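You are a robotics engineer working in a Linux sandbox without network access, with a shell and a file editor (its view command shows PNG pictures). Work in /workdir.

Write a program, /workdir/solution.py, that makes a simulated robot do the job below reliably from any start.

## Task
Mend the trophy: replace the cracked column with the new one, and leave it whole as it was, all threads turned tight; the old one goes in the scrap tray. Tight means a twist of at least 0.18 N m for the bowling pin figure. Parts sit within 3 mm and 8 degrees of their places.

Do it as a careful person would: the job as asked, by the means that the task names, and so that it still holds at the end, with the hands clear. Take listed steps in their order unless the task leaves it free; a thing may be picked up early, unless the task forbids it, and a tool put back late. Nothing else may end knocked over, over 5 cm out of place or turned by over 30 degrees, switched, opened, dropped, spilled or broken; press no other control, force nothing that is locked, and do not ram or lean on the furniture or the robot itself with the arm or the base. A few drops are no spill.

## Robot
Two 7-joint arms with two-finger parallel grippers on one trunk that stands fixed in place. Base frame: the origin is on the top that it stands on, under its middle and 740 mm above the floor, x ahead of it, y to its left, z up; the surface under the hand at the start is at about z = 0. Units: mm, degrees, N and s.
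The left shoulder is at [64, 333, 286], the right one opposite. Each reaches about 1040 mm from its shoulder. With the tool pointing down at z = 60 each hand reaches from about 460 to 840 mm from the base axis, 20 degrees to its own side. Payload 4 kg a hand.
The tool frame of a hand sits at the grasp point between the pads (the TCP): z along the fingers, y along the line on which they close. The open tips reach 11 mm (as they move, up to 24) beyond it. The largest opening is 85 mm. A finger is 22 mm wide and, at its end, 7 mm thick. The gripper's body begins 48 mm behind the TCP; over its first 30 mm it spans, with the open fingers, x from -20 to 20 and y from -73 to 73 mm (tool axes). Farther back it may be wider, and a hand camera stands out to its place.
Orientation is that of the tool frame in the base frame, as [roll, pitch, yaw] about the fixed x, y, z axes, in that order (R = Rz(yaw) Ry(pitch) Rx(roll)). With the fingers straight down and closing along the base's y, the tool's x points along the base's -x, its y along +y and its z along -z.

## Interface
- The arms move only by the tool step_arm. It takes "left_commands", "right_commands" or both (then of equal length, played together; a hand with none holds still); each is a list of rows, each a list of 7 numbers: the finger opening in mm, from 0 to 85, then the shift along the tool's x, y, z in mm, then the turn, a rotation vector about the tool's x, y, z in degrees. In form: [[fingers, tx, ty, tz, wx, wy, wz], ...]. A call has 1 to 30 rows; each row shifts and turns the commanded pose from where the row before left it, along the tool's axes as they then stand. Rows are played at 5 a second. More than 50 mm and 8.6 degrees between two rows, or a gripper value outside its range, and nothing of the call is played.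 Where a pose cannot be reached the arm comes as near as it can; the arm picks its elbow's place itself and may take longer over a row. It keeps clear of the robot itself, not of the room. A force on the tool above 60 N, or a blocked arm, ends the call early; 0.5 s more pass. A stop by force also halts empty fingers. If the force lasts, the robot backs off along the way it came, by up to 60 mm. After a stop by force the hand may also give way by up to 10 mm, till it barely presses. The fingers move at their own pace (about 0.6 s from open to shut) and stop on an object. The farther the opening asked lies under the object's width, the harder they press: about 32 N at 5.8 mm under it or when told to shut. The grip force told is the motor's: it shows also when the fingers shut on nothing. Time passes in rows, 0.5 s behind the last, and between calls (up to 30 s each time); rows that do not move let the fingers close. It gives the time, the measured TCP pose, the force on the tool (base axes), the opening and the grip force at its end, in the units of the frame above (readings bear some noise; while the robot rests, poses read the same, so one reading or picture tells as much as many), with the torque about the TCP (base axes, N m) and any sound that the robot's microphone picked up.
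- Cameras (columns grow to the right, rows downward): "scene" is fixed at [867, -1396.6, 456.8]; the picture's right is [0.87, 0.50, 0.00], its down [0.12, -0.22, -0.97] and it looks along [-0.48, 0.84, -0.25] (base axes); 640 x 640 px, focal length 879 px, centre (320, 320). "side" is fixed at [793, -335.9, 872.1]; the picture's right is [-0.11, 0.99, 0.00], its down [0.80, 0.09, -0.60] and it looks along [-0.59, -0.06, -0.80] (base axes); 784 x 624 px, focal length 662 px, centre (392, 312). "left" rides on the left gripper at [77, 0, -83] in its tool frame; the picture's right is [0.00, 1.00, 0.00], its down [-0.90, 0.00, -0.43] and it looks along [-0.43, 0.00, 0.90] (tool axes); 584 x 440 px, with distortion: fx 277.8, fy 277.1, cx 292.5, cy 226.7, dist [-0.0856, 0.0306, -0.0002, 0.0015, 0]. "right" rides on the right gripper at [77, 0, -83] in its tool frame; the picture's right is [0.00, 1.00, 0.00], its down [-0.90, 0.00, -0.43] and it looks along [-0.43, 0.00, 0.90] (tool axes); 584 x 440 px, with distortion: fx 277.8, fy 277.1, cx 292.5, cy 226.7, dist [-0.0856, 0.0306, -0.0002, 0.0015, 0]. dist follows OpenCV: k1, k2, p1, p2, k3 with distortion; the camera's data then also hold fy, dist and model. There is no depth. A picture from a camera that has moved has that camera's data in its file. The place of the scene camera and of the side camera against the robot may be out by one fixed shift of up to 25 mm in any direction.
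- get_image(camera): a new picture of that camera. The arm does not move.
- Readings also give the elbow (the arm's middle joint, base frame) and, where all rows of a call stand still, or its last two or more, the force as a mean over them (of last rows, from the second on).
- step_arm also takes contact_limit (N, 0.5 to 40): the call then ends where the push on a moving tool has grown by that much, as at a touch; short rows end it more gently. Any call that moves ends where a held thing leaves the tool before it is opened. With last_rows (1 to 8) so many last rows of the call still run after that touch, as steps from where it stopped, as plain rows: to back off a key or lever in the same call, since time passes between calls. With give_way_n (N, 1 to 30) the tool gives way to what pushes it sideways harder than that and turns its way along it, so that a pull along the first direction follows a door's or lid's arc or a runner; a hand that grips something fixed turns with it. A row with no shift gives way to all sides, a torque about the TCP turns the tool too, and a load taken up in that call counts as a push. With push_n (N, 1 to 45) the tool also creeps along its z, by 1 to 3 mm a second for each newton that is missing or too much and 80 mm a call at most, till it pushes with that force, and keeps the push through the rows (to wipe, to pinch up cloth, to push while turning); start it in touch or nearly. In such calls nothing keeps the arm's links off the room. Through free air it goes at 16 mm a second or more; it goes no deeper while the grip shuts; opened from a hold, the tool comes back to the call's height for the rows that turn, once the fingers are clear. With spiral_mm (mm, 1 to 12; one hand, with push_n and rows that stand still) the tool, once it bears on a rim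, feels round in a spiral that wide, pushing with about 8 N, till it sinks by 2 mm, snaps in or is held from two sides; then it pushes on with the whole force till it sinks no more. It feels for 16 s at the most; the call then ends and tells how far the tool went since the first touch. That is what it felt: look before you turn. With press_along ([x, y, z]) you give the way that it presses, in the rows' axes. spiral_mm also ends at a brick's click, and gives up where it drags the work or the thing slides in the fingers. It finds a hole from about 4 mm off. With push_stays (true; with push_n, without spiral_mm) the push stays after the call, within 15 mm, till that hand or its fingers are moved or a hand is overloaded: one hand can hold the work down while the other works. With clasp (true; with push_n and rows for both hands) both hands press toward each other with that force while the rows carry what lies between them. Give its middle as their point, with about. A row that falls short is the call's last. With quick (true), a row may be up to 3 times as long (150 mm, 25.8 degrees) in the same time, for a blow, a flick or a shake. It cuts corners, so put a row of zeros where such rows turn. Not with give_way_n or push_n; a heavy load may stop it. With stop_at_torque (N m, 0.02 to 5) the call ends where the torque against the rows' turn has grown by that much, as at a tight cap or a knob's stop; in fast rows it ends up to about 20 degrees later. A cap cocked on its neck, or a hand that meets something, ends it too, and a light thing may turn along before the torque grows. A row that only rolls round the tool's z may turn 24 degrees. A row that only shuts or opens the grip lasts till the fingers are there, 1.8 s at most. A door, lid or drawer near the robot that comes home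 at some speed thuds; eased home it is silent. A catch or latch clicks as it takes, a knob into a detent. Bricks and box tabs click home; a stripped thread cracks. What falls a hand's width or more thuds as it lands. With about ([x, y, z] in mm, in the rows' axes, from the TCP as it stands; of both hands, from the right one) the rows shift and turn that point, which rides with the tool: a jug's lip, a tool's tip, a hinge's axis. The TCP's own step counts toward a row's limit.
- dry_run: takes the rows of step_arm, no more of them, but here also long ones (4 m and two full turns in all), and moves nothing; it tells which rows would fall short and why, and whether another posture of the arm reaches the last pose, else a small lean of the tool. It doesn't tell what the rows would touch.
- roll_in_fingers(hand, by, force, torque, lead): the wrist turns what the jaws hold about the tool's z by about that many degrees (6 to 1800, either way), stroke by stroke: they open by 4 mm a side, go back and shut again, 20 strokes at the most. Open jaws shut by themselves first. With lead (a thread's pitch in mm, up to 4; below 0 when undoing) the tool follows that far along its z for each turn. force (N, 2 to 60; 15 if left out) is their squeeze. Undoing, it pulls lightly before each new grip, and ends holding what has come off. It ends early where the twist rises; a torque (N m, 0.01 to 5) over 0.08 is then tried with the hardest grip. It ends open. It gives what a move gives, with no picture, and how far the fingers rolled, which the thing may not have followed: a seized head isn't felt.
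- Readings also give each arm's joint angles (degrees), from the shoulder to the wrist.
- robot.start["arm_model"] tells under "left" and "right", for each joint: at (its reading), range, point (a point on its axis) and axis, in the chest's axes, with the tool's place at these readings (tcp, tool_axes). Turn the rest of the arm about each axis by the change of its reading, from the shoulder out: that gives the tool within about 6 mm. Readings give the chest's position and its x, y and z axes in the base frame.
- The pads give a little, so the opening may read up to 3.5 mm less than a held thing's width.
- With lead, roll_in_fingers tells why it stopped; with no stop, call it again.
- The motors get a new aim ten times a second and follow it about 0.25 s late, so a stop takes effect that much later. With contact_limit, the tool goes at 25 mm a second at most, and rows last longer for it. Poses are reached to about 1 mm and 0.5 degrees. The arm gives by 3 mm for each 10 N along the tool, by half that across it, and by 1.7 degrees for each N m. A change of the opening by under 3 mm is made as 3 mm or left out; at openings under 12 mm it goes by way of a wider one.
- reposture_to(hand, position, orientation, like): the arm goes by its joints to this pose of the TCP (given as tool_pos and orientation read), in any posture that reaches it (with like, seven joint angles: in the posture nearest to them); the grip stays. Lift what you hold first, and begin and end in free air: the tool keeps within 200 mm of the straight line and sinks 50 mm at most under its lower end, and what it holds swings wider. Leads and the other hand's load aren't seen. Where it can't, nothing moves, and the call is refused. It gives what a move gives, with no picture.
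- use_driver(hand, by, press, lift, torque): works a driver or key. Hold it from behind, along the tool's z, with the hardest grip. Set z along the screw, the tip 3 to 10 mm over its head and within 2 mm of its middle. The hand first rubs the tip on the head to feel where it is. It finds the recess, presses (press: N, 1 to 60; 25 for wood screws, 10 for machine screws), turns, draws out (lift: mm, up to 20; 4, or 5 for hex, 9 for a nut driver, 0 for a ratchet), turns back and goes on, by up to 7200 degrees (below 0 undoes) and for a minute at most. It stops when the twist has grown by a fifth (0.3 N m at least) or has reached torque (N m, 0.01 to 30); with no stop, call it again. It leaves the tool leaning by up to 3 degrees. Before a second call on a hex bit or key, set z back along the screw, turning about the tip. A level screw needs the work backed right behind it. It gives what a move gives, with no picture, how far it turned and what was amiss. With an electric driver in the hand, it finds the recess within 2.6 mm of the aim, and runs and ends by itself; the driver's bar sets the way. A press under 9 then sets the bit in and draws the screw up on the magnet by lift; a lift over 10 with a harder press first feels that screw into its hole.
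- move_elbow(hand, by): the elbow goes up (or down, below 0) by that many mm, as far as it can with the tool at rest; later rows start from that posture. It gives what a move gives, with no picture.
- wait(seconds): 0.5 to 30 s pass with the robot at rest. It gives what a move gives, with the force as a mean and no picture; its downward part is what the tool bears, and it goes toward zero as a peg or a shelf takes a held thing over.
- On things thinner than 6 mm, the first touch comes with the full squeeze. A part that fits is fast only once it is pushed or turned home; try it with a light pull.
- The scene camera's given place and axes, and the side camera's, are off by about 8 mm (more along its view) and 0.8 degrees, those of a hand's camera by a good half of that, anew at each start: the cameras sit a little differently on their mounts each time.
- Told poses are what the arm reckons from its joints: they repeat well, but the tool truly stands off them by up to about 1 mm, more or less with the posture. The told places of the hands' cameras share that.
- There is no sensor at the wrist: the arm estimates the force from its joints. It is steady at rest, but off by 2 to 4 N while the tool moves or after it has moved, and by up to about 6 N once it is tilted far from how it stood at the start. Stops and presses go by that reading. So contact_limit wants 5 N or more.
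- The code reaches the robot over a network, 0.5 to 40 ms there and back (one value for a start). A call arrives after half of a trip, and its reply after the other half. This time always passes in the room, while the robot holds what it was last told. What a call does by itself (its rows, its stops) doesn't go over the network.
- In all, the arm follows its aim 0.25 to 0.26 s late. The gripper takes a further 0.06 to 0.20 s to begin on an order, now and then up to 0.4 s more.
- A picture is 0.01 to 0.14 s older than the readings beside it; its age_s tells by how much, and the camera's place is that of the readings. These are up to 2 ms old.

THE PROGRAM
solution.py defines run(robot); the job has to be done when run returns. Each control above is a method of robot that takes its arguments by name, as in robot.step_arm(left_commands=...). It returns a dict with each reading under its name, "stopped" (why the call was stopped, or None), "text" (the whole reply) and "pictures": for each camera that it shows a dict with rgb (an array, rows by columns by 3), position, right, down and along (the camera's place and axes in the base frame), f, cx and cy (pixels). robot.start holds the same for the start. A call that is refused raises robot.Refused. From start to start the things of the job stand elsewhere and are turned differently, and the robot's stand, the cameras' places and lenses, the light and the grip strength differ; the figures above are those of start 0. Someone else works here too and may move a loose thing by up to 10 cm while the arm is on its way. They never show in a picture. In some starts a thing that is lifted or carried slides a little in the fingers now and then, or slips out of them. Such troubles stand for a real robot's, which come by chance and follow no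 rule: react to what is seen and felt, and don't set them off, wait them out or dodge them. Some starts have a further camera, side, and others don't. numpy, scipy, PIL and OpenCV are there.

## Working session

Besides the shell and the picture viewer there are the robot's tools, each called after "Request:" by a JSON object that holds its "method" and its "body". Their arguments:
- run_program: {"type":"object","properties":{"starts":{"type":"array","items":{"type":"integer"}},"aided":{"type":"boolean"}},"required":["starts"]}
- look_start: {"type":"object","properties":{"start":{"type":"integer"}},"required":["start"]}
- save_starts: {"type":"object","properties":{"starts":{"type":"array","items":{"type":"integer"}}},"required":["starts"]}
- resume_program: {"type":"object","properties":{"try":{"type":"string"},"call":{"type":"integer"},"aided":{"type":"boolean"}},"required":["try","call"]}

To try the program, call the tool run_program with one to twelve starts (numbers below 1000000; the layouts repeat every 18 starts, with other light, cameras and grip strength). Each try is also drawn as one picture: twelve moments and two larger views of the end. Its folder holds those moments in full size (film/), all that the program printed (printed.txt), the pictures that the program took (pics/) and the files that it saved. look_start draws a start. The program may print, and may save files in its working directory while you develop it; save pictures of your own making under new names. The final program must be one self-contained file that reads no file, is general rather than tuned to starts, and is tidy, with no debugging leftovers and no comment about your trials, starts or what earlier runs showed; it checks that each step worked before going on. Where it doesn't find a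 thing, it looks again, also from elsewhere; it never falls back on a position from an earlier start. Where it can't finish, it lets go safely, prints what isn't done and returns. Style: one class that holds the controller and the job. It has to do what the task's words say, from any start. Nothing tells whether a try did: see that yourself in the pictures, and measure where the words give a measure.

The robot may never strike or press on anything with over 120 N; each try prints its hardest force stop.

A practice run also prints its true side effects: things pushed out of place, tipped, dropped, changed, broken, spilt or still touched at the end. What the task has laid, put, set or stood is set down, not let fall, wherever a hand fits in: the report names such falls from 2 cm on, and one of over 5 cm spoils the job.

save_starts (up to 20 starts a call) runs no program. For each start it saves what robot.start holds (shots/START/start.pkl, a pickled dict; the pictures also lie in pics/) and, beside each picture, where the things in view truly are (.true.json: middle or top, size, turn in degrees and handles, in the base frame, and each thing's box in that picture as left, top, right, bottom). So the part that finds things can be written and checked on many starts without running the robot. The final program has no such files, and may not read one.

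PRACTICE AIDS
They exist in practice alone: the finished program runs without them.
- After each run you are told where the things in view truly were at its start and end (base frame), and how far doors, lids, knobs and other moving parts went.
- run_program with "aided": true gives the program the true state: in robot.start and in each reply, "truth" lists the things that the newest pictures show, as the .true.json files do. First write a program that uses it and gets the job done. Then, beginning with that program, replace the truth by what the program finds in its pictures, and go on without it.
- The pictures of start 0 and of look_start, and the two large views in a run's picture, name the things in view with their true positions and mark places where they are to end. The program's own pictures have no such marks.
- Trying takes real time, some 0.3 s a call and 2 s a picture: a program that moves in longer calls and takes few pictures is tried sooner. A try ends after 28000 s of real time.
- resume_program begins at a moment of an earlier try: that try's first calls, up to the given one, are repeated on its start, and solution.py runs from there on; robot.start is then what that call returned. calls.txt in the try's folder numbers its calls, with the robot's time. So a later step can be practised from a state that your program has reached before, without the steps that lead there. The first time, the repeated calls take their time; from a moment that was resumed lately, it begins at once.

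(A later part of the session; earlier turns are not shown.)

```bash
cd /workdir; ls; wc -l parts/*.py; cat parts/10_head.py parts/20_body.py parts/30_things.py
```

```text
__pycache__
body.py
lib.py
mont.py
parts
pics
runs
shots
solution.py
start0
summ.py
t_fk.py
t_plan.py
t_probe.py
t_top.py
v
  113 parts/10_head.py
   62 parts/20_body.py
   51 parts/30_things.py
  247 parts/50_control.py
  127 parts/70_plan.py
  600 total
"""Mend the bowling trophy: swap its cracked column for the new one.

The figure is unscrewed; figure, riser and tier are lifted off the rod and set aside; the cracked
column goes into the scrap tray; the new column, tier and riser go over the rod, and the figure is
screwed tight.

Units are mm, degrees, N and N m. A pose is a 4 x 4 matrix in the base frame; a thing's own frame
sits in the middle of its foot. A hand's *state* is (bearing, radius, height, spin, tilt): its TCP in
cylinder coordinates round its own arm, the heading of its camera side against that bearing, and
the lean of its fingers toward the camera side.
"""
import heapq

import cv2
import numpy as np
from scipy.spatial.transform import Rotation

HANDS = ("left", "right")
UP = np.array([0.0, 0.0, 1.0])

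# ------------------------------------------------------------------------------------- geometry


def frame(position=(0, 0, 0), yaw=0.0, pitch=0.0, roll=0.0):
    """Pose, or array of poses, from a position and angles about the fixed x, y, z axes."""
    angles = np.stack(np.broadcast_arrays(roll, pitch, yaw), -1)
    shape = np.broadcast_shapes(angles.shape[:-1], np.shape(position)[:-1])
    pose = np.broadcast_to(np.eye(4), shape + (4, 4)).copy()
    turn = Rotation.from_euler("xyz", angles.reshape(-1, 3), degrees=True).as_matrix()
    pose[..., :3, :3] = turn.reshape(angles.shape[:-1] + (3, 3))
    pose[..., :3, 3] = position
    return pose


def nudge(step):
    """Pose from a shift and a rotation vector."""
    pose = np.eye(4)
    pose[:3, :3] = Rotation.from_rotvec(step[3:], degrees=True).as_matrix()
    pose[:3, 3] = step[:3]
    return pose


def step_between(a, b):
    """Shift and rotation vector that lead from pose a to pose b, in the axes of a."""
    change = np.linalg.inv(a) @ b
    turn = Rotation.from_matrix(change[..., :3, :3]).as_rotvec(degrees=True)
    return np.concatenate([change[..., :3, 3], turn], -1)


def apply(pose, points):
    return np.asarray(points, float) @ np.swapaxes(pose[..., :3, :3], -1, -2) + pose[..., None, :3, 3]


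def shifted(pose, shift):
    pose = pose.copy()
    pose[..., :3, 3] += shift
    return pose


def length(vectors):
    return np.linalg.norm(vectors, axis=-1)


def wrap(angle, period=360):
    return (angle + period / 2) % period - period / 2


def heading(vector):
    return np.degrees(np.arctan2(vector[..., 1], vector[..., 0]))


def direction(angle):
    angle = np.radians(angle)
    return np.stack([np.cos(angle), np.sin(angle), 0 * angle], -1)


def lean(pose):
    """Angle between a thing's axis and the vertical."""
    return np.degrees(np.arccos(np.clip(pose[2, 2], -1, 1)))


def grid(*axes):
    return np.stack(np.meshgrid(*axes, indexing="ij"), -1).reshape(-1, len(axes)).astype(float)


def chain(start, end, radius, count):
    """Balls (x, y, z, radius) along a line, or along each of an array of lines."""
    centres = np.moveaxis(np.linspace(np.asarray(start, float), np.asarray(end, float), count), 0, -2)
    return np.concatenate([centres, np.full(centres.shape[:-1] + (1,), float(radius))], -1)


def carried(pose, balls):
    centres = apply(pose, balls[:, :3])
    return np.concatenate([centres, np.broadcast_to(balls[:, 3:], centres.shape[:-1] + (1,))], -1)


def gap_between(a, b):
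    """Least distance between two sets of balls, for each leading index."""
    squares = (a[..., :3] ** 2).sum(-1)[..., :, None] + (b[..., :3] ** 2).sum(-1)[..., None, :]
    squares = squares - 2 * a[..., :3] @ np.swapaxes(b[..., :3], -1, -2)
    return (np.sqrt(np.maximum(squares, 0)) - a[..., :, None, 3] - b[..., None, :, 3]).min((-1, -2))


def block_distance(points, pose, half, is_round):
    """Signed distance of points from a box, or from a cylinder round the pose's z."""
    local = np.abs((points - pose[:3, 3]) @ pose[:3, :3])
    if is_round:
        excess = np.stack([np.hypot(local[..., 0], local[..., 1]) - half[0], local[..., 2] - half[2]], -1)
    else:
        excess = local - half
    return length(np.maximum(excess, 0)) + np.minimum(excess.max(-1), 0)


# ------------------------------------------------------------------------------------ the robot

UPPER_ARM, FOREARM, WRIST_TO_TCP = 420.8, 314.3, 309.5
SPIN_LIMIT = 130            # beyond this the arm swings its elbow to spare the last joint
ROBOT_MARGIN = 16           # the arm refuses to come nearer to the robot itself
WALL_MARGIN = 35

MAST = np.vstack([[[0, 0, 15, 52], [0, 0, 65, 45]], chain([40, 0, 112], [-80, 0, 112], 30, 5),
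                  chain([0, 0, 130], [-155, 0, 690], 21, 24), chain([-155, 0, 690], [-150, 0, 850], 26, 6),
                  chain([-110, -50, 845], [-110, 50, 845], 55, 3)])
HAND_BODY = np.vstack([chain([0, 0, -250], [0, 0, -105], 42, 5), chain([52, -30, -150], [52, 30, -150], 20, 3),
                       [[55, 0, -100, 14], [80, 0, -90, 21], [-48, 0, -100, 24]],
                       chain([0, -45, -72], [0, 45, -72], 24, 4)])


def finger_reach(opening):
    """How far the finger tips stand beyond the TCP at an opening."""
    return 11 + np.sqrt(57.15 ** 2 - (opening / 2 - 5) ** 2) - 43.1


def hand_balls(opening):
    tip, side = finger_reach(opening), opening / 2
    finger = [[x, side + 4, tip - z, 5] for x in (-6, 6) for z in (5, 14, 23)]
    finger += [[0, side + 11, tip - 38, 15], [0, side / 2 + 34, tip - 58, 17]]
    return np.vstack([HAND_BODY, finger, np.array(finger) * [1, -1, 1, 1]])


def pedestal_balls(shoulder):
    return np.vstack([chain(shoulder * [1, 1, 0] + 20 * UP, shoulder - 45 * UP, 47, 7), [[*shoulder, 50]]])


def arm_balls(shoulder, elbow, wrist, bearing):
    """The moving links: first two balls of the shoulder, then the upper arm, elbow, forearm and wrist."""
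    across = direction(bearing + 90)
    return np.concatenate([chain(shoulder - 24 * across, shoulder + 24 * across, 48, 2),
                           chain(shoulder + (elbow - shoulder) / 8, elbow, 48, 8),
                           chain(elbow - 25 * across, elbow + 25 * across, 48, 2),
                           chain(elbow + (wrist - elbow) / 6, wrist, 43, 6),
                           chain(wrist - 25 * across, wrist + 25 * across, 38, 2)], -2)


def posture(shoulder, poses):
    """Elbow-up posture for tool poses: the arm's balls, the elbow, and the degrees that the joints can spare."""
    wrist = poses[..., :3, 3] - WRIST_TO_TCP * poses[..., :3, 2]
    out = wrist - shoulder
    bearing, span = heading(out), length(out)

    def corner(a, b, c):
        return np.degrees(np.arccos(np.clip((a * a + b * b - c * c) / (2 * a * b), -1, 1)))

    bend = 180 - corner(UPPER_ARM, FOREARM, span)
    rise = np.degrees(np.arccos(out[..., 2] / span)) - corner(UPPER_ARM, span, FOREARM)
    elbow = shoulder + UPPER_ARM * frame(yaw=bearing, pitch=rise)[..., :3, 2]
    turn = np.swapaxes(frame(yaw=bearing, pitch=rise + bend)[..., :3, :3], -1, -2) @ poses[..., :3, :3] * [-1, -1, 1]
    twist = heading(turn[..., :2, 2])
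    flex = np.degrees(np.arccos(np.clip(turn[..., 2, 2], -1, 1)))
    roll = heading(turn[..., 2, :2] * [-1, 1])
    spare = np.min([165 - abs(bearing), (bend - 12) / 2, 3 * (143 - bend), 110 - abs(twist), flex - 15, 114 - flex,
                    2 * (SPIN_LIMIT + 3 - abs(roll))], 0)
    return arm_balls(shoulder, elbow, wrist, bearing), elbow, spare


# ----------------------------------------------------------------------------------- the things

ROD_TOP, RING_TOP, TRAY_FLOOR = 173.0, 42.0, 4.0
THREAD_PITCH, THREAD_LENGTH = 1.0, 6.0
TIGHT, TWIST_AIM = 0.18, 0.29

# name: (width where it is gripped, height)
PARTS = {"figure": (27.0, 92.0), "riser": (40.0, 28.0), "tier": (56.0, 16.0),
         "cracked column": (42.0, 75.0), "new column": (42.0, 75.0)}
SEATS = {"figure": 161.0, "riser": 133.0, "tier": 117.0, "cracked column": RING_TOP, "new column": RING_TOP}

LEAFLET_BOARD = frame([0, -96, 0], roll=-27)

# name: [(pose of a block's middle, half sizes, round or not)]
BLOCKS = {
    "base": [(frame([0, 0, 17]), (52.5, 52.5, 17), False), (frame([0, 0, 38]), (27, 27, 4), True),
             (frame([0, 0, 104]), (3, 3, 69), True)],
    "tray": [(frame([0, 0, 17.5]), (70, 60, 17.5), False)],
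    "leaflet": [(LEAFLET_BOARD @ frame([0, 55, 149]), (210, 55, 149), False)],
    "figure": [(frame([0, 0, 46]), (17, 17, 46), True)],
    "riser": [(frame([0, 0, 14]), (20, 20, 14), True)],
    "tier": [(frame([0, 0, 8]), (28, 28, 8), False)],
    "cracked column": [(frame([0, 0, 37.5]), (22, 22, 37.5), True)],
    "new column": [(frame([0, 0, 37.5]), (22, 22, 37.5), True)],
}


def load_balls(name):
    """Balls that cover a part."""
    _, (radius, _, half_height), is_round = BLOCKS[name][0]
    if is_round:
        inset = min(radius / 2, half_height)
        return chain([0, 0, inset], [0, 0, 2 * half_height - inset], radius + 2, 4)
    return np.c_[grid([-19, 0, 19], [-19, 0, 19], [half_height]), np.full(9, 13)]


def opening_for(name):
    return PARTS[name][0] + 18


def upright_grasp(name, tilt):
    """Pose of the tool in the frame of a standing part, with the camera toward the part's x."""
    if name == "figure":
        height, inset = 42, 15.4
    elif name.endswith("column"):     # the rod must pass the palm: deep only where the hand leans enough
        height, inset = (56, 15) if abs(tilt) >= 30 else (70.5, 7)
    else:
        height, inset = 10 + 0.15 * abs(tilt), 7
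    return frame([0, 0, height], 0, -tilt, 180) @ frame([0, 0, inset - finger_reach(PARTS[name][0])])
```

```bash
cd /workdir; cat parts/50_control.py parts/70_plan.py; cat t_plan.py
```

```text
class TrophyMender:
    """Drives both arms, keeps track of the things on the table, and does the job."""

    def __init__(self, robot):
        self.robot = robot
        self.reading = robot.start
        self.random = np.random.default_rng(0)
        chest = np.array(robot.start["chest position"])
        self.shoulder, self.first_joint_sense = {}, {}
        for hand in HANDS:
            model = robot.start["arm_model"][hand]
            self.shoulder[hand] = chest + [*model["point"][0][:2], model["point"][1][2]]
            self.first_joint_sense[hand] = np.sign(model["axis"][0][2])
        self.opening = dict.fromkeys(HANDS, 85.0)
        self.things = {}            # name: pose
        self.stack = ["cracked column", "tier", "riser", "figure"]
        self.load = {}              # hand: (name, pose of the part in the tool frame)
        self.wall = None            # (normal toward the robot, offset)

    # --------------------------------------------------------------------------------- readings

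    def call(self, control, **arguments):
        reply = getattr(self.robot, control)(**arguments)
        if "clock" in reply:
            self.reading = reply
        return reply

    def sense(self, hand, name):
        return np.array(self.reading[f"{hand}_{name}"])

    def tool(self, hand):
        return frame(self.sense(hand, "tool_pos"), *self.sense(hand, "orientation")[::-1])

    @staticmethod
    def other(hand):
        return HANDS[1 - HANDS.index(hand)]

    def poses_of(self, hand, states):
        bearing, radius, height, spin, tilt = np.moveaxis(np.asarray(states, float), -1, 0)
        position = self.shoulder[hand] * [1, 1, 0] + direction(bearing) * radius[..., None] + height[..., None] * UP
        return frame(position, bearing + spin, -tilt, 180)

    def states_of(self, hand, poses):
        out = poses[..., :3, 3] - self.shoulder[hand] * [1, 1, 0]
        yaw = heading(poses[..., :3, 1]) + 90
        tilt = np.degrees(np.arctan2(poses[..., 2, 0], -poses[..., 2, 2]))
        return np.stack([heading(out), length(out[..., :2]), out[..., 2], wrap(yaw - heading(out)), tilt], -1)

    def state(self, hand):
        """The hand's state, with its spin counted the way that its last joint is wound."""
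        state = self.states_of(hand, self.tool(hand))
        wound = self.first_joint_sense[hand] * self.sense(hand, "joint angles")[6]
        state[3] = wound + wrap(state[3] - wound)
        return state

    # -------------------------------------------------------------------------------- clearance

    def balls_now(self, hand):
        tool, shoulder = self.tool(hand), self.shoulder[hand]
        bearing = self.first_joint_sense[hand] * self.sense(hand, "joint angles")[0]
        arm = arm_balls(shoulder, self.sense(hand, "elbow"), tool[:3, 3] - WRIST_TO_TCP * tool[:3, 2], bearing)
        return np.vstack([arm, carried(tool, hand_balls(self.opening[hand]))])

    def balls_at(self, hand, poses):
        return np.concatenate([posture(self.shoulder[hand], poses)[0], carried(poses, hand_balls(85))], -2)

    def room(self, balls, skip=()):
        """Least distance from the things on the table, for each set of balls."""
        least = np.full(balls.shape[:-2], np.inf)
        lifted = [name for name, _ in self.load.values()]
        for name, pose in self.things.items():
            if name not in skip and name not in lifted:
                for middle, half, is_round in BLOCKS[name]:
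                    distance = block_distance(balls[..., :3], pose @ middle, np.array(half), is_round)
                    least = np.minimum(least, (distance - balls[..., 3]).min(-1))
        return least

    def slack(self, hand, poses, opening=85.0, load=None, skip=(), avoid=None, margin=5.0):
        """How much a hand can spare at each pose: in reach, from the robot, the wall and the things.

        The other arm counts as it stands, unless `avoid` gives the balls to take in its stead.
        """
        shoulder = self.shoulder[hand]
        arm, _, spare = posture(shoulder, poses)
        gripper = carried(poses, hand_balls(85))
        end = carried(poses, hand_balls(opening))
        spare = np.where((end[..., 2] - end[..., 3]).min(-1) < 0, -1, 2 * spare)
        if load is not None:
            held = carried(poses @ load[1], load_balls(load[0]))
            end, gripper = np.concatenate([end, held], -2), np.concatenate([gripper, held], -2)
        avoid = self.balls_now(self.other(hand)) if avoid is None else avoid
        fixed = np.vstack([MAST, pedestal_balls(self.shoulder[self.other(hand)]), avoid])
        moving = np.concatenate([arm, gripper], -2)
        robot = np.min([gap_between(moving, fixed), gap_between(gripper, pedestal_balls(shoulder)),
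                        gap_between(gripper, arm[..., :8, :])], 0)
        least = [spare, robot - ROBOT_MARGIN, self.room(end, skip) - margin, self.room(arm[..., 10:, :]) - 25]
        if self.wall is not None:
            normal, offset = self.wall
            least.append((moving[..., :3] @ normal - offset - moving[..., 3]).min(-1) - WALL_MARGIN)
        return np.min(least, 0)

    # ----------------------------------------------------------------------------------- motion

    def rows(self, hand, poses):
        steps = step_between(np.concatenate([self.tool(hand)[None], poses[:-1]]), poses)
        return np.c_[np.full(len(steps), self.opening[hand]), steps].tolist()

    def play(self, hand, rows, **limits):
        """Play rows; returns why they were stopped, or None."""
        for first in range(0, len(rows), 30):
            stopped = self.call("step_arm", **{f"{hand}_commands": rows[first:first + 30]}, **limits)["stopped"]
            if stopped:
                return stopped
        return None

    def miss(self, hand, pose):
        """How far the hand is from a pose; a degree counts as 3 mm."""
        step = step_between(self.tool(hand), pose)
        return max(length(step[:3]), 3 * length(step[3:]))

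    def slide(self, hand, pose, pace=25.0, **limits):
        """Go straight to a pose, by `pace` mm a row; returns why the move was stopped, or None."""
        start = self.tool(hand)
        step = step_between(start, pose)
        count = int(max(length(step[:3]) / pace, length(step[3:]) / 8)) + 1
        poses = np.array([start @ nudge(step * (row + 1) / count) for row in range(count)])
        stopped = self.play(hand, self.rows(hand, poses), **limits)
        if not stopped and self.miss(hand, pose) > 6:
            raise RuntimeError(f"the {hand} hand fell short of its aim")
        return stopped

    def settle(self, hand, pose):
        for _ in range(2):
            if self.miss(hand, pose) > 0.7:
                self.slide(hand, pose)

    def set_fingers(self, hand, opening):
        self.opening[hand] = float(opening)
        self.play(hand, [[self.opening[hand], 0, 0, 0, 0, 0, 0]])

    def sample_leg(self, hand, a, b, pace):
        """States from a (left out) to b, about `pace` mm of any part of the hand apart."""
        change = abs(b - a)
        sweep = np.radians(change[0]) * (max(a[1], b[1]) + 100) + length(change[1:3]) + 1.7 * change[3] + 4 * change[4]
        return np.linspace(a, b, int(sweep / pace) + 2)[1:]

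    def route(self, hand, goal, tries):
        """States of a free way to the goal, or None; later tries keep farther off and use more way points."""
        start, load = self.state(hand), self.load.get(hand)
        opening = PARTS[load[0]][0] if load else self.opening[hand]

        def slack(states):
            return self.slack(hand, self.poses_of(hand, states), opening, load, margin=22) - 4 - 5 * (tries % 3)

        def effort(a, b):
            change = abs(b - a)
            return 30 + max(np.hypot(np.radians(change[0]) * (a[1] + b[1]) / 2, length(change[1:3])),
                            4 * change[3], 5 * change[4]) + change[2] / 4

        nodes = []
        for height in max(start[2], goal[2]) + np.array([0, 40, 90, 150, 220, 300]):
            for state in (start, goal, (start + goal) / 2):
                nodes += [[*state[:2], height, *state[3:]], [state[0], np.clip(state[1], 300, 560), height, *state[3:]]]
            nodes += [[*start[:2], height, *goal[3:]], [*goal[:2], height, *start[3:]]]
        low, high = min(start[0], goal[0]) - 40, max(start[0], goal[0]) + 40
        nodes = np.vstack([nodes, self.random.uniform([low, 200, 150, -120, -25], [high, 650, 560, 120, 25],
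                                                      (120 * (1 + tries), 5))])
        nodes = np.vstack([start, goal, nodes[slack(nodes) >= 0]])
        floor = np.minimum(slack(nodes), 1) - 1.5
        queue, came_from = [(0.0, 0.0, 0, 0)], {}
        for _ in range(2500):
            if not queue:
                break
            _, cost, node, parent = heapq.heappop(queue)
            if node in came_from:
                continue
            if node != parent:
                leg = self.sample_leg(hand, nodes[parent], nodes[node], 15)
                ramp = np.arange(1, len(leg) + 1)
                allowed = np.minimum(np.minimum(floor[parent] + 0.3 * ramp, floor[node] + 0.3 * ramp[::-1] - 0.3), -0.5)
                if (slack(leg) < allowed).any():
                    continue
            came_from[node] = parent
            if node == 1:
                way = [1]
                while way[0] != 0:
                    way.insert(0, came_from[way[0]])
                return nodes[way]
            for onward in range(1, len(nodes)):
                if onward not in came_from:
                    so_far = cost + effort(nodes[node], nodes[onward])
                    heapq.heappush(queue, (so_far + 1.5 * effort(nodes[onward], goal), so_far, onward, node))
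        return None

    def leg_poses(self, hand, a, b, pace):
        """One pose for each row of a leg, eased in and out."""
        dense = self.poses_of(hand, np.linspace(a, b, 41))
        steps = step_between(dense[:-1], dense[1:])
        rows = 40 * max(length(steps[:, :3]).max() / pace, length(steps[:, 3:]).max() / 8.0)
        speeds = np.r_[0.5, np.ones(max(int(np.ceil(rows)) - 1, 0)), 0.5]
        return self.poses_of(hand, a + np.outer(np.cumsum(speeds) / speeds.sum(), b - a))

    def travel(self, hand, pose):
        """Bring the hand to a pose in free air, round whatever is in the way."""
        goal = self.states_of(hand, pose)
        for tries in range(6):
            way = self.route(hand, goal, tries)
            if way is None:
                continue
            pace = 30 if hand in self.load else 45
            poses = np.concatenate([self.leg_poses(hand, a, b, pace) for a, b in zip(way[:-1], way[1:])])
            coarse = poses[::-1][::len(poses) // 30 + 1][::-1]
            if "fall short" in self.call("dry_run", **{f"{hand}_commands": self.rows(hand, coarse)})["text"]:
                self.raise_elbow(hand)
                continue
            stopped = self.play(hand, self.rows(hand, poses))
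            if stopped:
                raise RuntimeError(f"the {hand} hand was stopped on its way ({stopped})")
            if self.miss(hand, pose) < 6:
                self.raise_elbow(hand)
                return
        raise RuntimeError(f"the {hand} hand finds no free way")

    def raise_elbow(self, hand):
        """Bring an elbow that has swung aside back to where the plans expect it."""
        elbow = posture(self.shoulder[hand], self.tool(hand))[1]
        if length(elbow - self.sense(hand, "elbow")) > 90:
            self.call("move_elbow", hand=hand, by=float(max(elbow[2] - self.sense(hand, "elbow")[2], 10)))

    def make_way(self, hand, poses):
        """Park the other arm clear of this hand at the given poses, and of the way between them."""
        idle = self.other(hand)
        states = self.states_of(hand, poses)
        states = np.vstack([self.sample_leg(hand, a, b, 120) for a, b in zip(np.vstack([self.state(hand), states]), states)])
        swept = self.balls_at(hand, self.poses_of(hand, np.vstack([states, states + [0, 0, 100, 0, 0]]))).reshape(-1, 4)
        exact = self.balls_at(hand, poses).reshape(-1, 4)

        def merit(balls):
            return np.minimum(gap_between(balls, exact), 30) * 4 + np.minimum(gap_between(balls[..., 5:, :], swept), 70)

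        spots = grid(np.arange(-150, 151, 15), [260, 400, 520], [400], [0], [0])
        spots = spots[self.slack(idle, self.poses_of(idle, spots), margin=40) > 10]
        merits = np.array([merit(balls) for balls in self.balls_at(idle, self.poses_of(idle, spots))])
        if merit(self.balls_now(idle)) < merits.max() - 20:
            best = np.argmax(merits - 0.05 * abs(spots[:, 0] - self.state(idle)[0]))
            self.travel(idle, self.poses_of(idle, spots[best]))

    # --------------------------------------------------------------------------------- planning

    def seat(self, name, height=None):
        return self.things["base"] @ frame([0, 0, SEATS[name] if height is None else height])

    def clearing_height(self, name, on_rod):
        """How far a part must rise from where it rests before it may go sideways."""
        return ROD_TOP - SEATS[name] + 28 if on_rod else 65

    def reach_merit(self, hand, name, places, grasp, on_rod, in_tray=False):
        """Slack for holding a part at each of its places, and for rising from there."""
        skip = [name] + (["base"] + self.stack if on_rod else []) + ["tray"] * in_tray
        load = (name, np.linalg.inv(grasp))
        rise = self.clearing_height(name, on_rod)
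        poses = places @ grasp
        least = self.slack(hand, poses, opening_for(name), load, skip, MAST[:1])
        for share in (0.5, 1.0):
            alive = least >= 0
            above = shifted(poses[alive], share * rise * UP)
            least[alive] = np.minimum(least[alive], self.slack(hand, above, opening_for(name), load, skip, MAST[:1]))
        return np.where(least < 0, -np.inf, np.minimum(least, 22))

    def turned(self, name, place, exact=True):
        """The poses of a part at a place that differ only by its symmetry."""
        return place @ frame(yaw=np.arange(0, 360, 90 if name == "tier" and exact else 15))

    def free_spots(self, name, near):
        """Bare places on the table for a part, the nearest first, and what speaks against each."""
        spots = np.c_[self.bare_table(), np.zeros(len(self.bare_table()))]
        probes = np.c_[spots + 20 * UP, np.zeros(len(spots))][:, None]
        robot = np.vstack([MAST] + [pedestal_balls(self.shoulder[hand]) for hand in HANDS])
        room = np.minimum(self.room(probes, skip=[name]), gap_between(probes, robot))
        cost = length(spots - near * [1, 1, 0]) / 25 + np.maximum(110 - room, 0) / 3
        order = [index for index in np.argsort(cost) if room[index] > 55]
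        return spots[order], cost[order]

    def plan_move(self, name, target):
        """Choose hand, grasp and end pose for taking a part to "rod", "tray" or "aside".

        Where no hand reaches both ends, the plan ends at a spot that the other hand can go on from.
        """
        on_rod, source = name in self.stack, self.things[name]
        tilts = [0] if name == "figure" else [0, -10, 10, -20, 20, -30, 30, -40, 40]
        if name == "figure":
            hands = [self.screwing_range()[0]]
        else:
            hands = HANDS
        picks, drops = {}, {}
        for hand in hands:
            for tilt in tilts:
                grasp = upright_grasp(name, tilt)
                cost = abs(tilt) / 4 - 3 * (hand == self.working)
                places = self.turned(name, source)
                merits = self.reach_merit(hand, name, places, grasp, on_rod) - self.detour(hand, places @ grasp)
                if merits.max() > -np.inf:
                    picks[hand, tilt] = (merits.max() - cost, places[merits.argmax()])
                if target != "aside":
                    places = self.end_places(name, target)
                    merits = self.reach_merit(hand, name, places, grasp, target == "rod", target == "tray")
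                    merits -= self.detour(hand, places @ grasp)
                    if name == "tier" and (hand, tilt) in picks:
                        turn = np.linalg.inv(source) @ picks[hand, tilt][1]
                        merits += 8 * (abs(heading((np.linalg.inv(self.seat(name) @ turn) @ places)[:, :3, 0])) < 45)
                    if merits.max() > -np.inf:
                        drops[hand, tilt] = (merits.max() - cost / 2, places[merits.argmax()])
        direct = [key for key in picks if key in drops]
        if direct:
            key = max(direct, key=lambda key: picks[key][0] + drops[key][0])
            return self.make_plan(name, key, picks[key][1], drops[key][1], target)
        if not picks or (target != "aside" and not drops):
            raise RuntimeError(f"no hand can {'take' if not picks else 'place'} the {name}")
        spots, costs = self.free_spots(name, source[:3, 3])
        best = (-np.inf,)
        for first in range(0, len(spots), 40):
            places = frame(spots[first:first + 40, None], np.arange(0, 360, 30))

            def merits_for(hand, tilt):
                grasp = upright_grasp(name, tilt)
                flat = places.reshape(-1, 4, 4)
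                merits = self.reach_merit(hand, name, flat, grasp, False) - self.detour(hand, flat @ grasp)
                return merits.reshape(places.shape[:2])

            onward = np.zeros(len(places))
            if drops:
                onward = np.max([merits_for(*key).max(1) + drops[key][0]
                                 for key in sorted(drops, key=lambda key: -drops[key][0])[:3]], 0)
            for key in sorted(picks, key=lambda key: -picks[key][0])[:3]:
                merits = merits_for(*key) + (picks[key][0] + onward - costs[first:first + 40])[:, None]
                if merits.max() > best[0]:
                    best = (merits.max(), key, places[np.unravel_index(merits.argmax(), merits.shape)])
            if best[0] > -np.inf and first >= 40:
                break
        if best[0] == -np.inf:
            raise RuntimeError(f"there is no place to set the {name} down")
        return self.make_plan(name, best[1], picks[best[1]][1], best[2], "aside")

    def make_plan(self, name, key, picked, placed, target):
        """(hand, the tool's pose in the part's frame, the part's end pose, where that is)."""
        turn = np.linalg.inv(self.things[name]) @ picked
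        return key[0], turn @ upright_grasp(name, key[1]), placed @ np.linalg.inv(turn), target

    def detour(self, hand, poses):
        return abs(self.states_of(hand, poses)[..., 3]) / 40

    def end_places(self, name, target):
        if target == "rod":
            return self.turned(name, self.seat(name))
        spots = grid([0, -25, 25], [0, -15, 15], [TRAY_FLOOR])
        places = np.concatenate([self.turned(name, self.things["tray"] @ frame(spot)) for spot in spots])
        return places

    def screwing_range(self):
        """The hand that can turn the figure farthest in a stroke, and its lowest and highest spin there."""
        best = (-np.inf,)
        spins = np.arange(-SPIN_LIMIT + 5, SPIN_LIMIT, 5.0)
        for hand in HANDS:
            state = self.states_of(hand, self.seat("figure") @ upright_grasp("figure", 0))
            states = np.array([[[*state[:2], state[2] + rise, spin, 0] for spin in spins] for rise in (0, 45)])
            slack = self.slack(hand, self.poses_of(hand, states), 45, None, ["base"] + self.stack, MAST[:1]).min(0)
            for run in np.split(np.arange(len(spins)), np.flatnonzero(np.diff(slack > 2)) + 1):
                merit = spins[run[-1]] - spins[run[0]] + 3 * min(np.median(slack[run]), 25)
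                if slack[run[0]] > 2 and len(run) > 8 and merit > best[0]:
                    best = (merit, hand, spins[run[0]], spins[run[-1]])
        if len(best) == 1:
            raise RuntimeError("no hand can turn the figure")
        return best[1:]

import sys, pickle, json, glob, time, numpy as np
np.set_printoptions(precision=1, suppress=True, linewidth=160)
src=''.join(open(f'parts/{n}.py').read() for n in ('10_head','20_body','30_things','50_control','70_plan'))
exec(src)
NAMES={'trophy base':'base','column':'new column','marble tier':'tier','trophy riser':'riser','bowling pin figure':'figure','cracked column':'cracked column','trophy leaflet':'leaflet','scrap tray':'tray'}
def layout(s):
    th={}
    for k in range(s%18,200,18):
        for f in glob.glob(f'shots/{k}/pics/*.true.json'):
            for t in json.load(open(f))['things']:
                if 'centre' in t and t['name'] in NAMES: th[NAMES[t['name']]]=frame([*t['centre'][:2],t['foot_top_z'][0]],t['yaw'])
    return th
def table(s):
    s%=18
    if s in (4,6,12): return frame([-50,-180 if s==6 else -280,0],90)
    if s in (7,8,9,13,16,17): return frame([290 if s<10 else 260,170,0],-90)
    return frame([325,-325,0],-45)
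class R: pass
if __name__=='__main__':
  for s in map(int,sys.argv[1:]):
    r=R(); r.start=pickle.load(open(f'shots/{s}/start.pkl','rb')); m=TrophyMender(r); m.things=layout(s); m.working=None
    m.things.setdefault('leaflet',frame([-190,-200,0],90)); m.things.setdefault('tray',frame([120,90,0],90))
    T=table(s); m.wall=(-T[:3,1],-T[:3,1]@T[:3,3]-380); cells=apply(T,grid(np.arange(-660,661,25),np.arange(-315,316,25),[0]))[:,:2]; m.bare_table=lambda:cells
    t=time.time(); print('== layout',s,m.screwing_range(), end=' ')
    try:
      for name,target in [('figure','aside'),('riser','aside'),('tier','aside'),('cracked column','tray'),('new column','rod'),('tier','rod'),('riser','rod'),('figure','rod')]:
        for k in range(3):
            h,G,P,where=m.plan_move(name,target); a=m.states_of(h,m.things[name]@G); b=m.states_of(h,P@G); m.working=h
            print(f'| {name[:3]}>{where[:3]} {h[0]} t{a[4]:.0f} s{a[3]:.0f}>{b[3]:.0f}', f'@{P[0,3]:.0f},{P[1,3]:.0f}' if where=='aside' else '', end='')
            if name in m.stack: m.stack.remove(name)
            m.things[name]=P
            if where=='rod': m.stack.append(name)
            if where==target: break
    except RuntimeError as e: print('FAIL',e,end='')
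    print(' time',round(time.time()-t))
```

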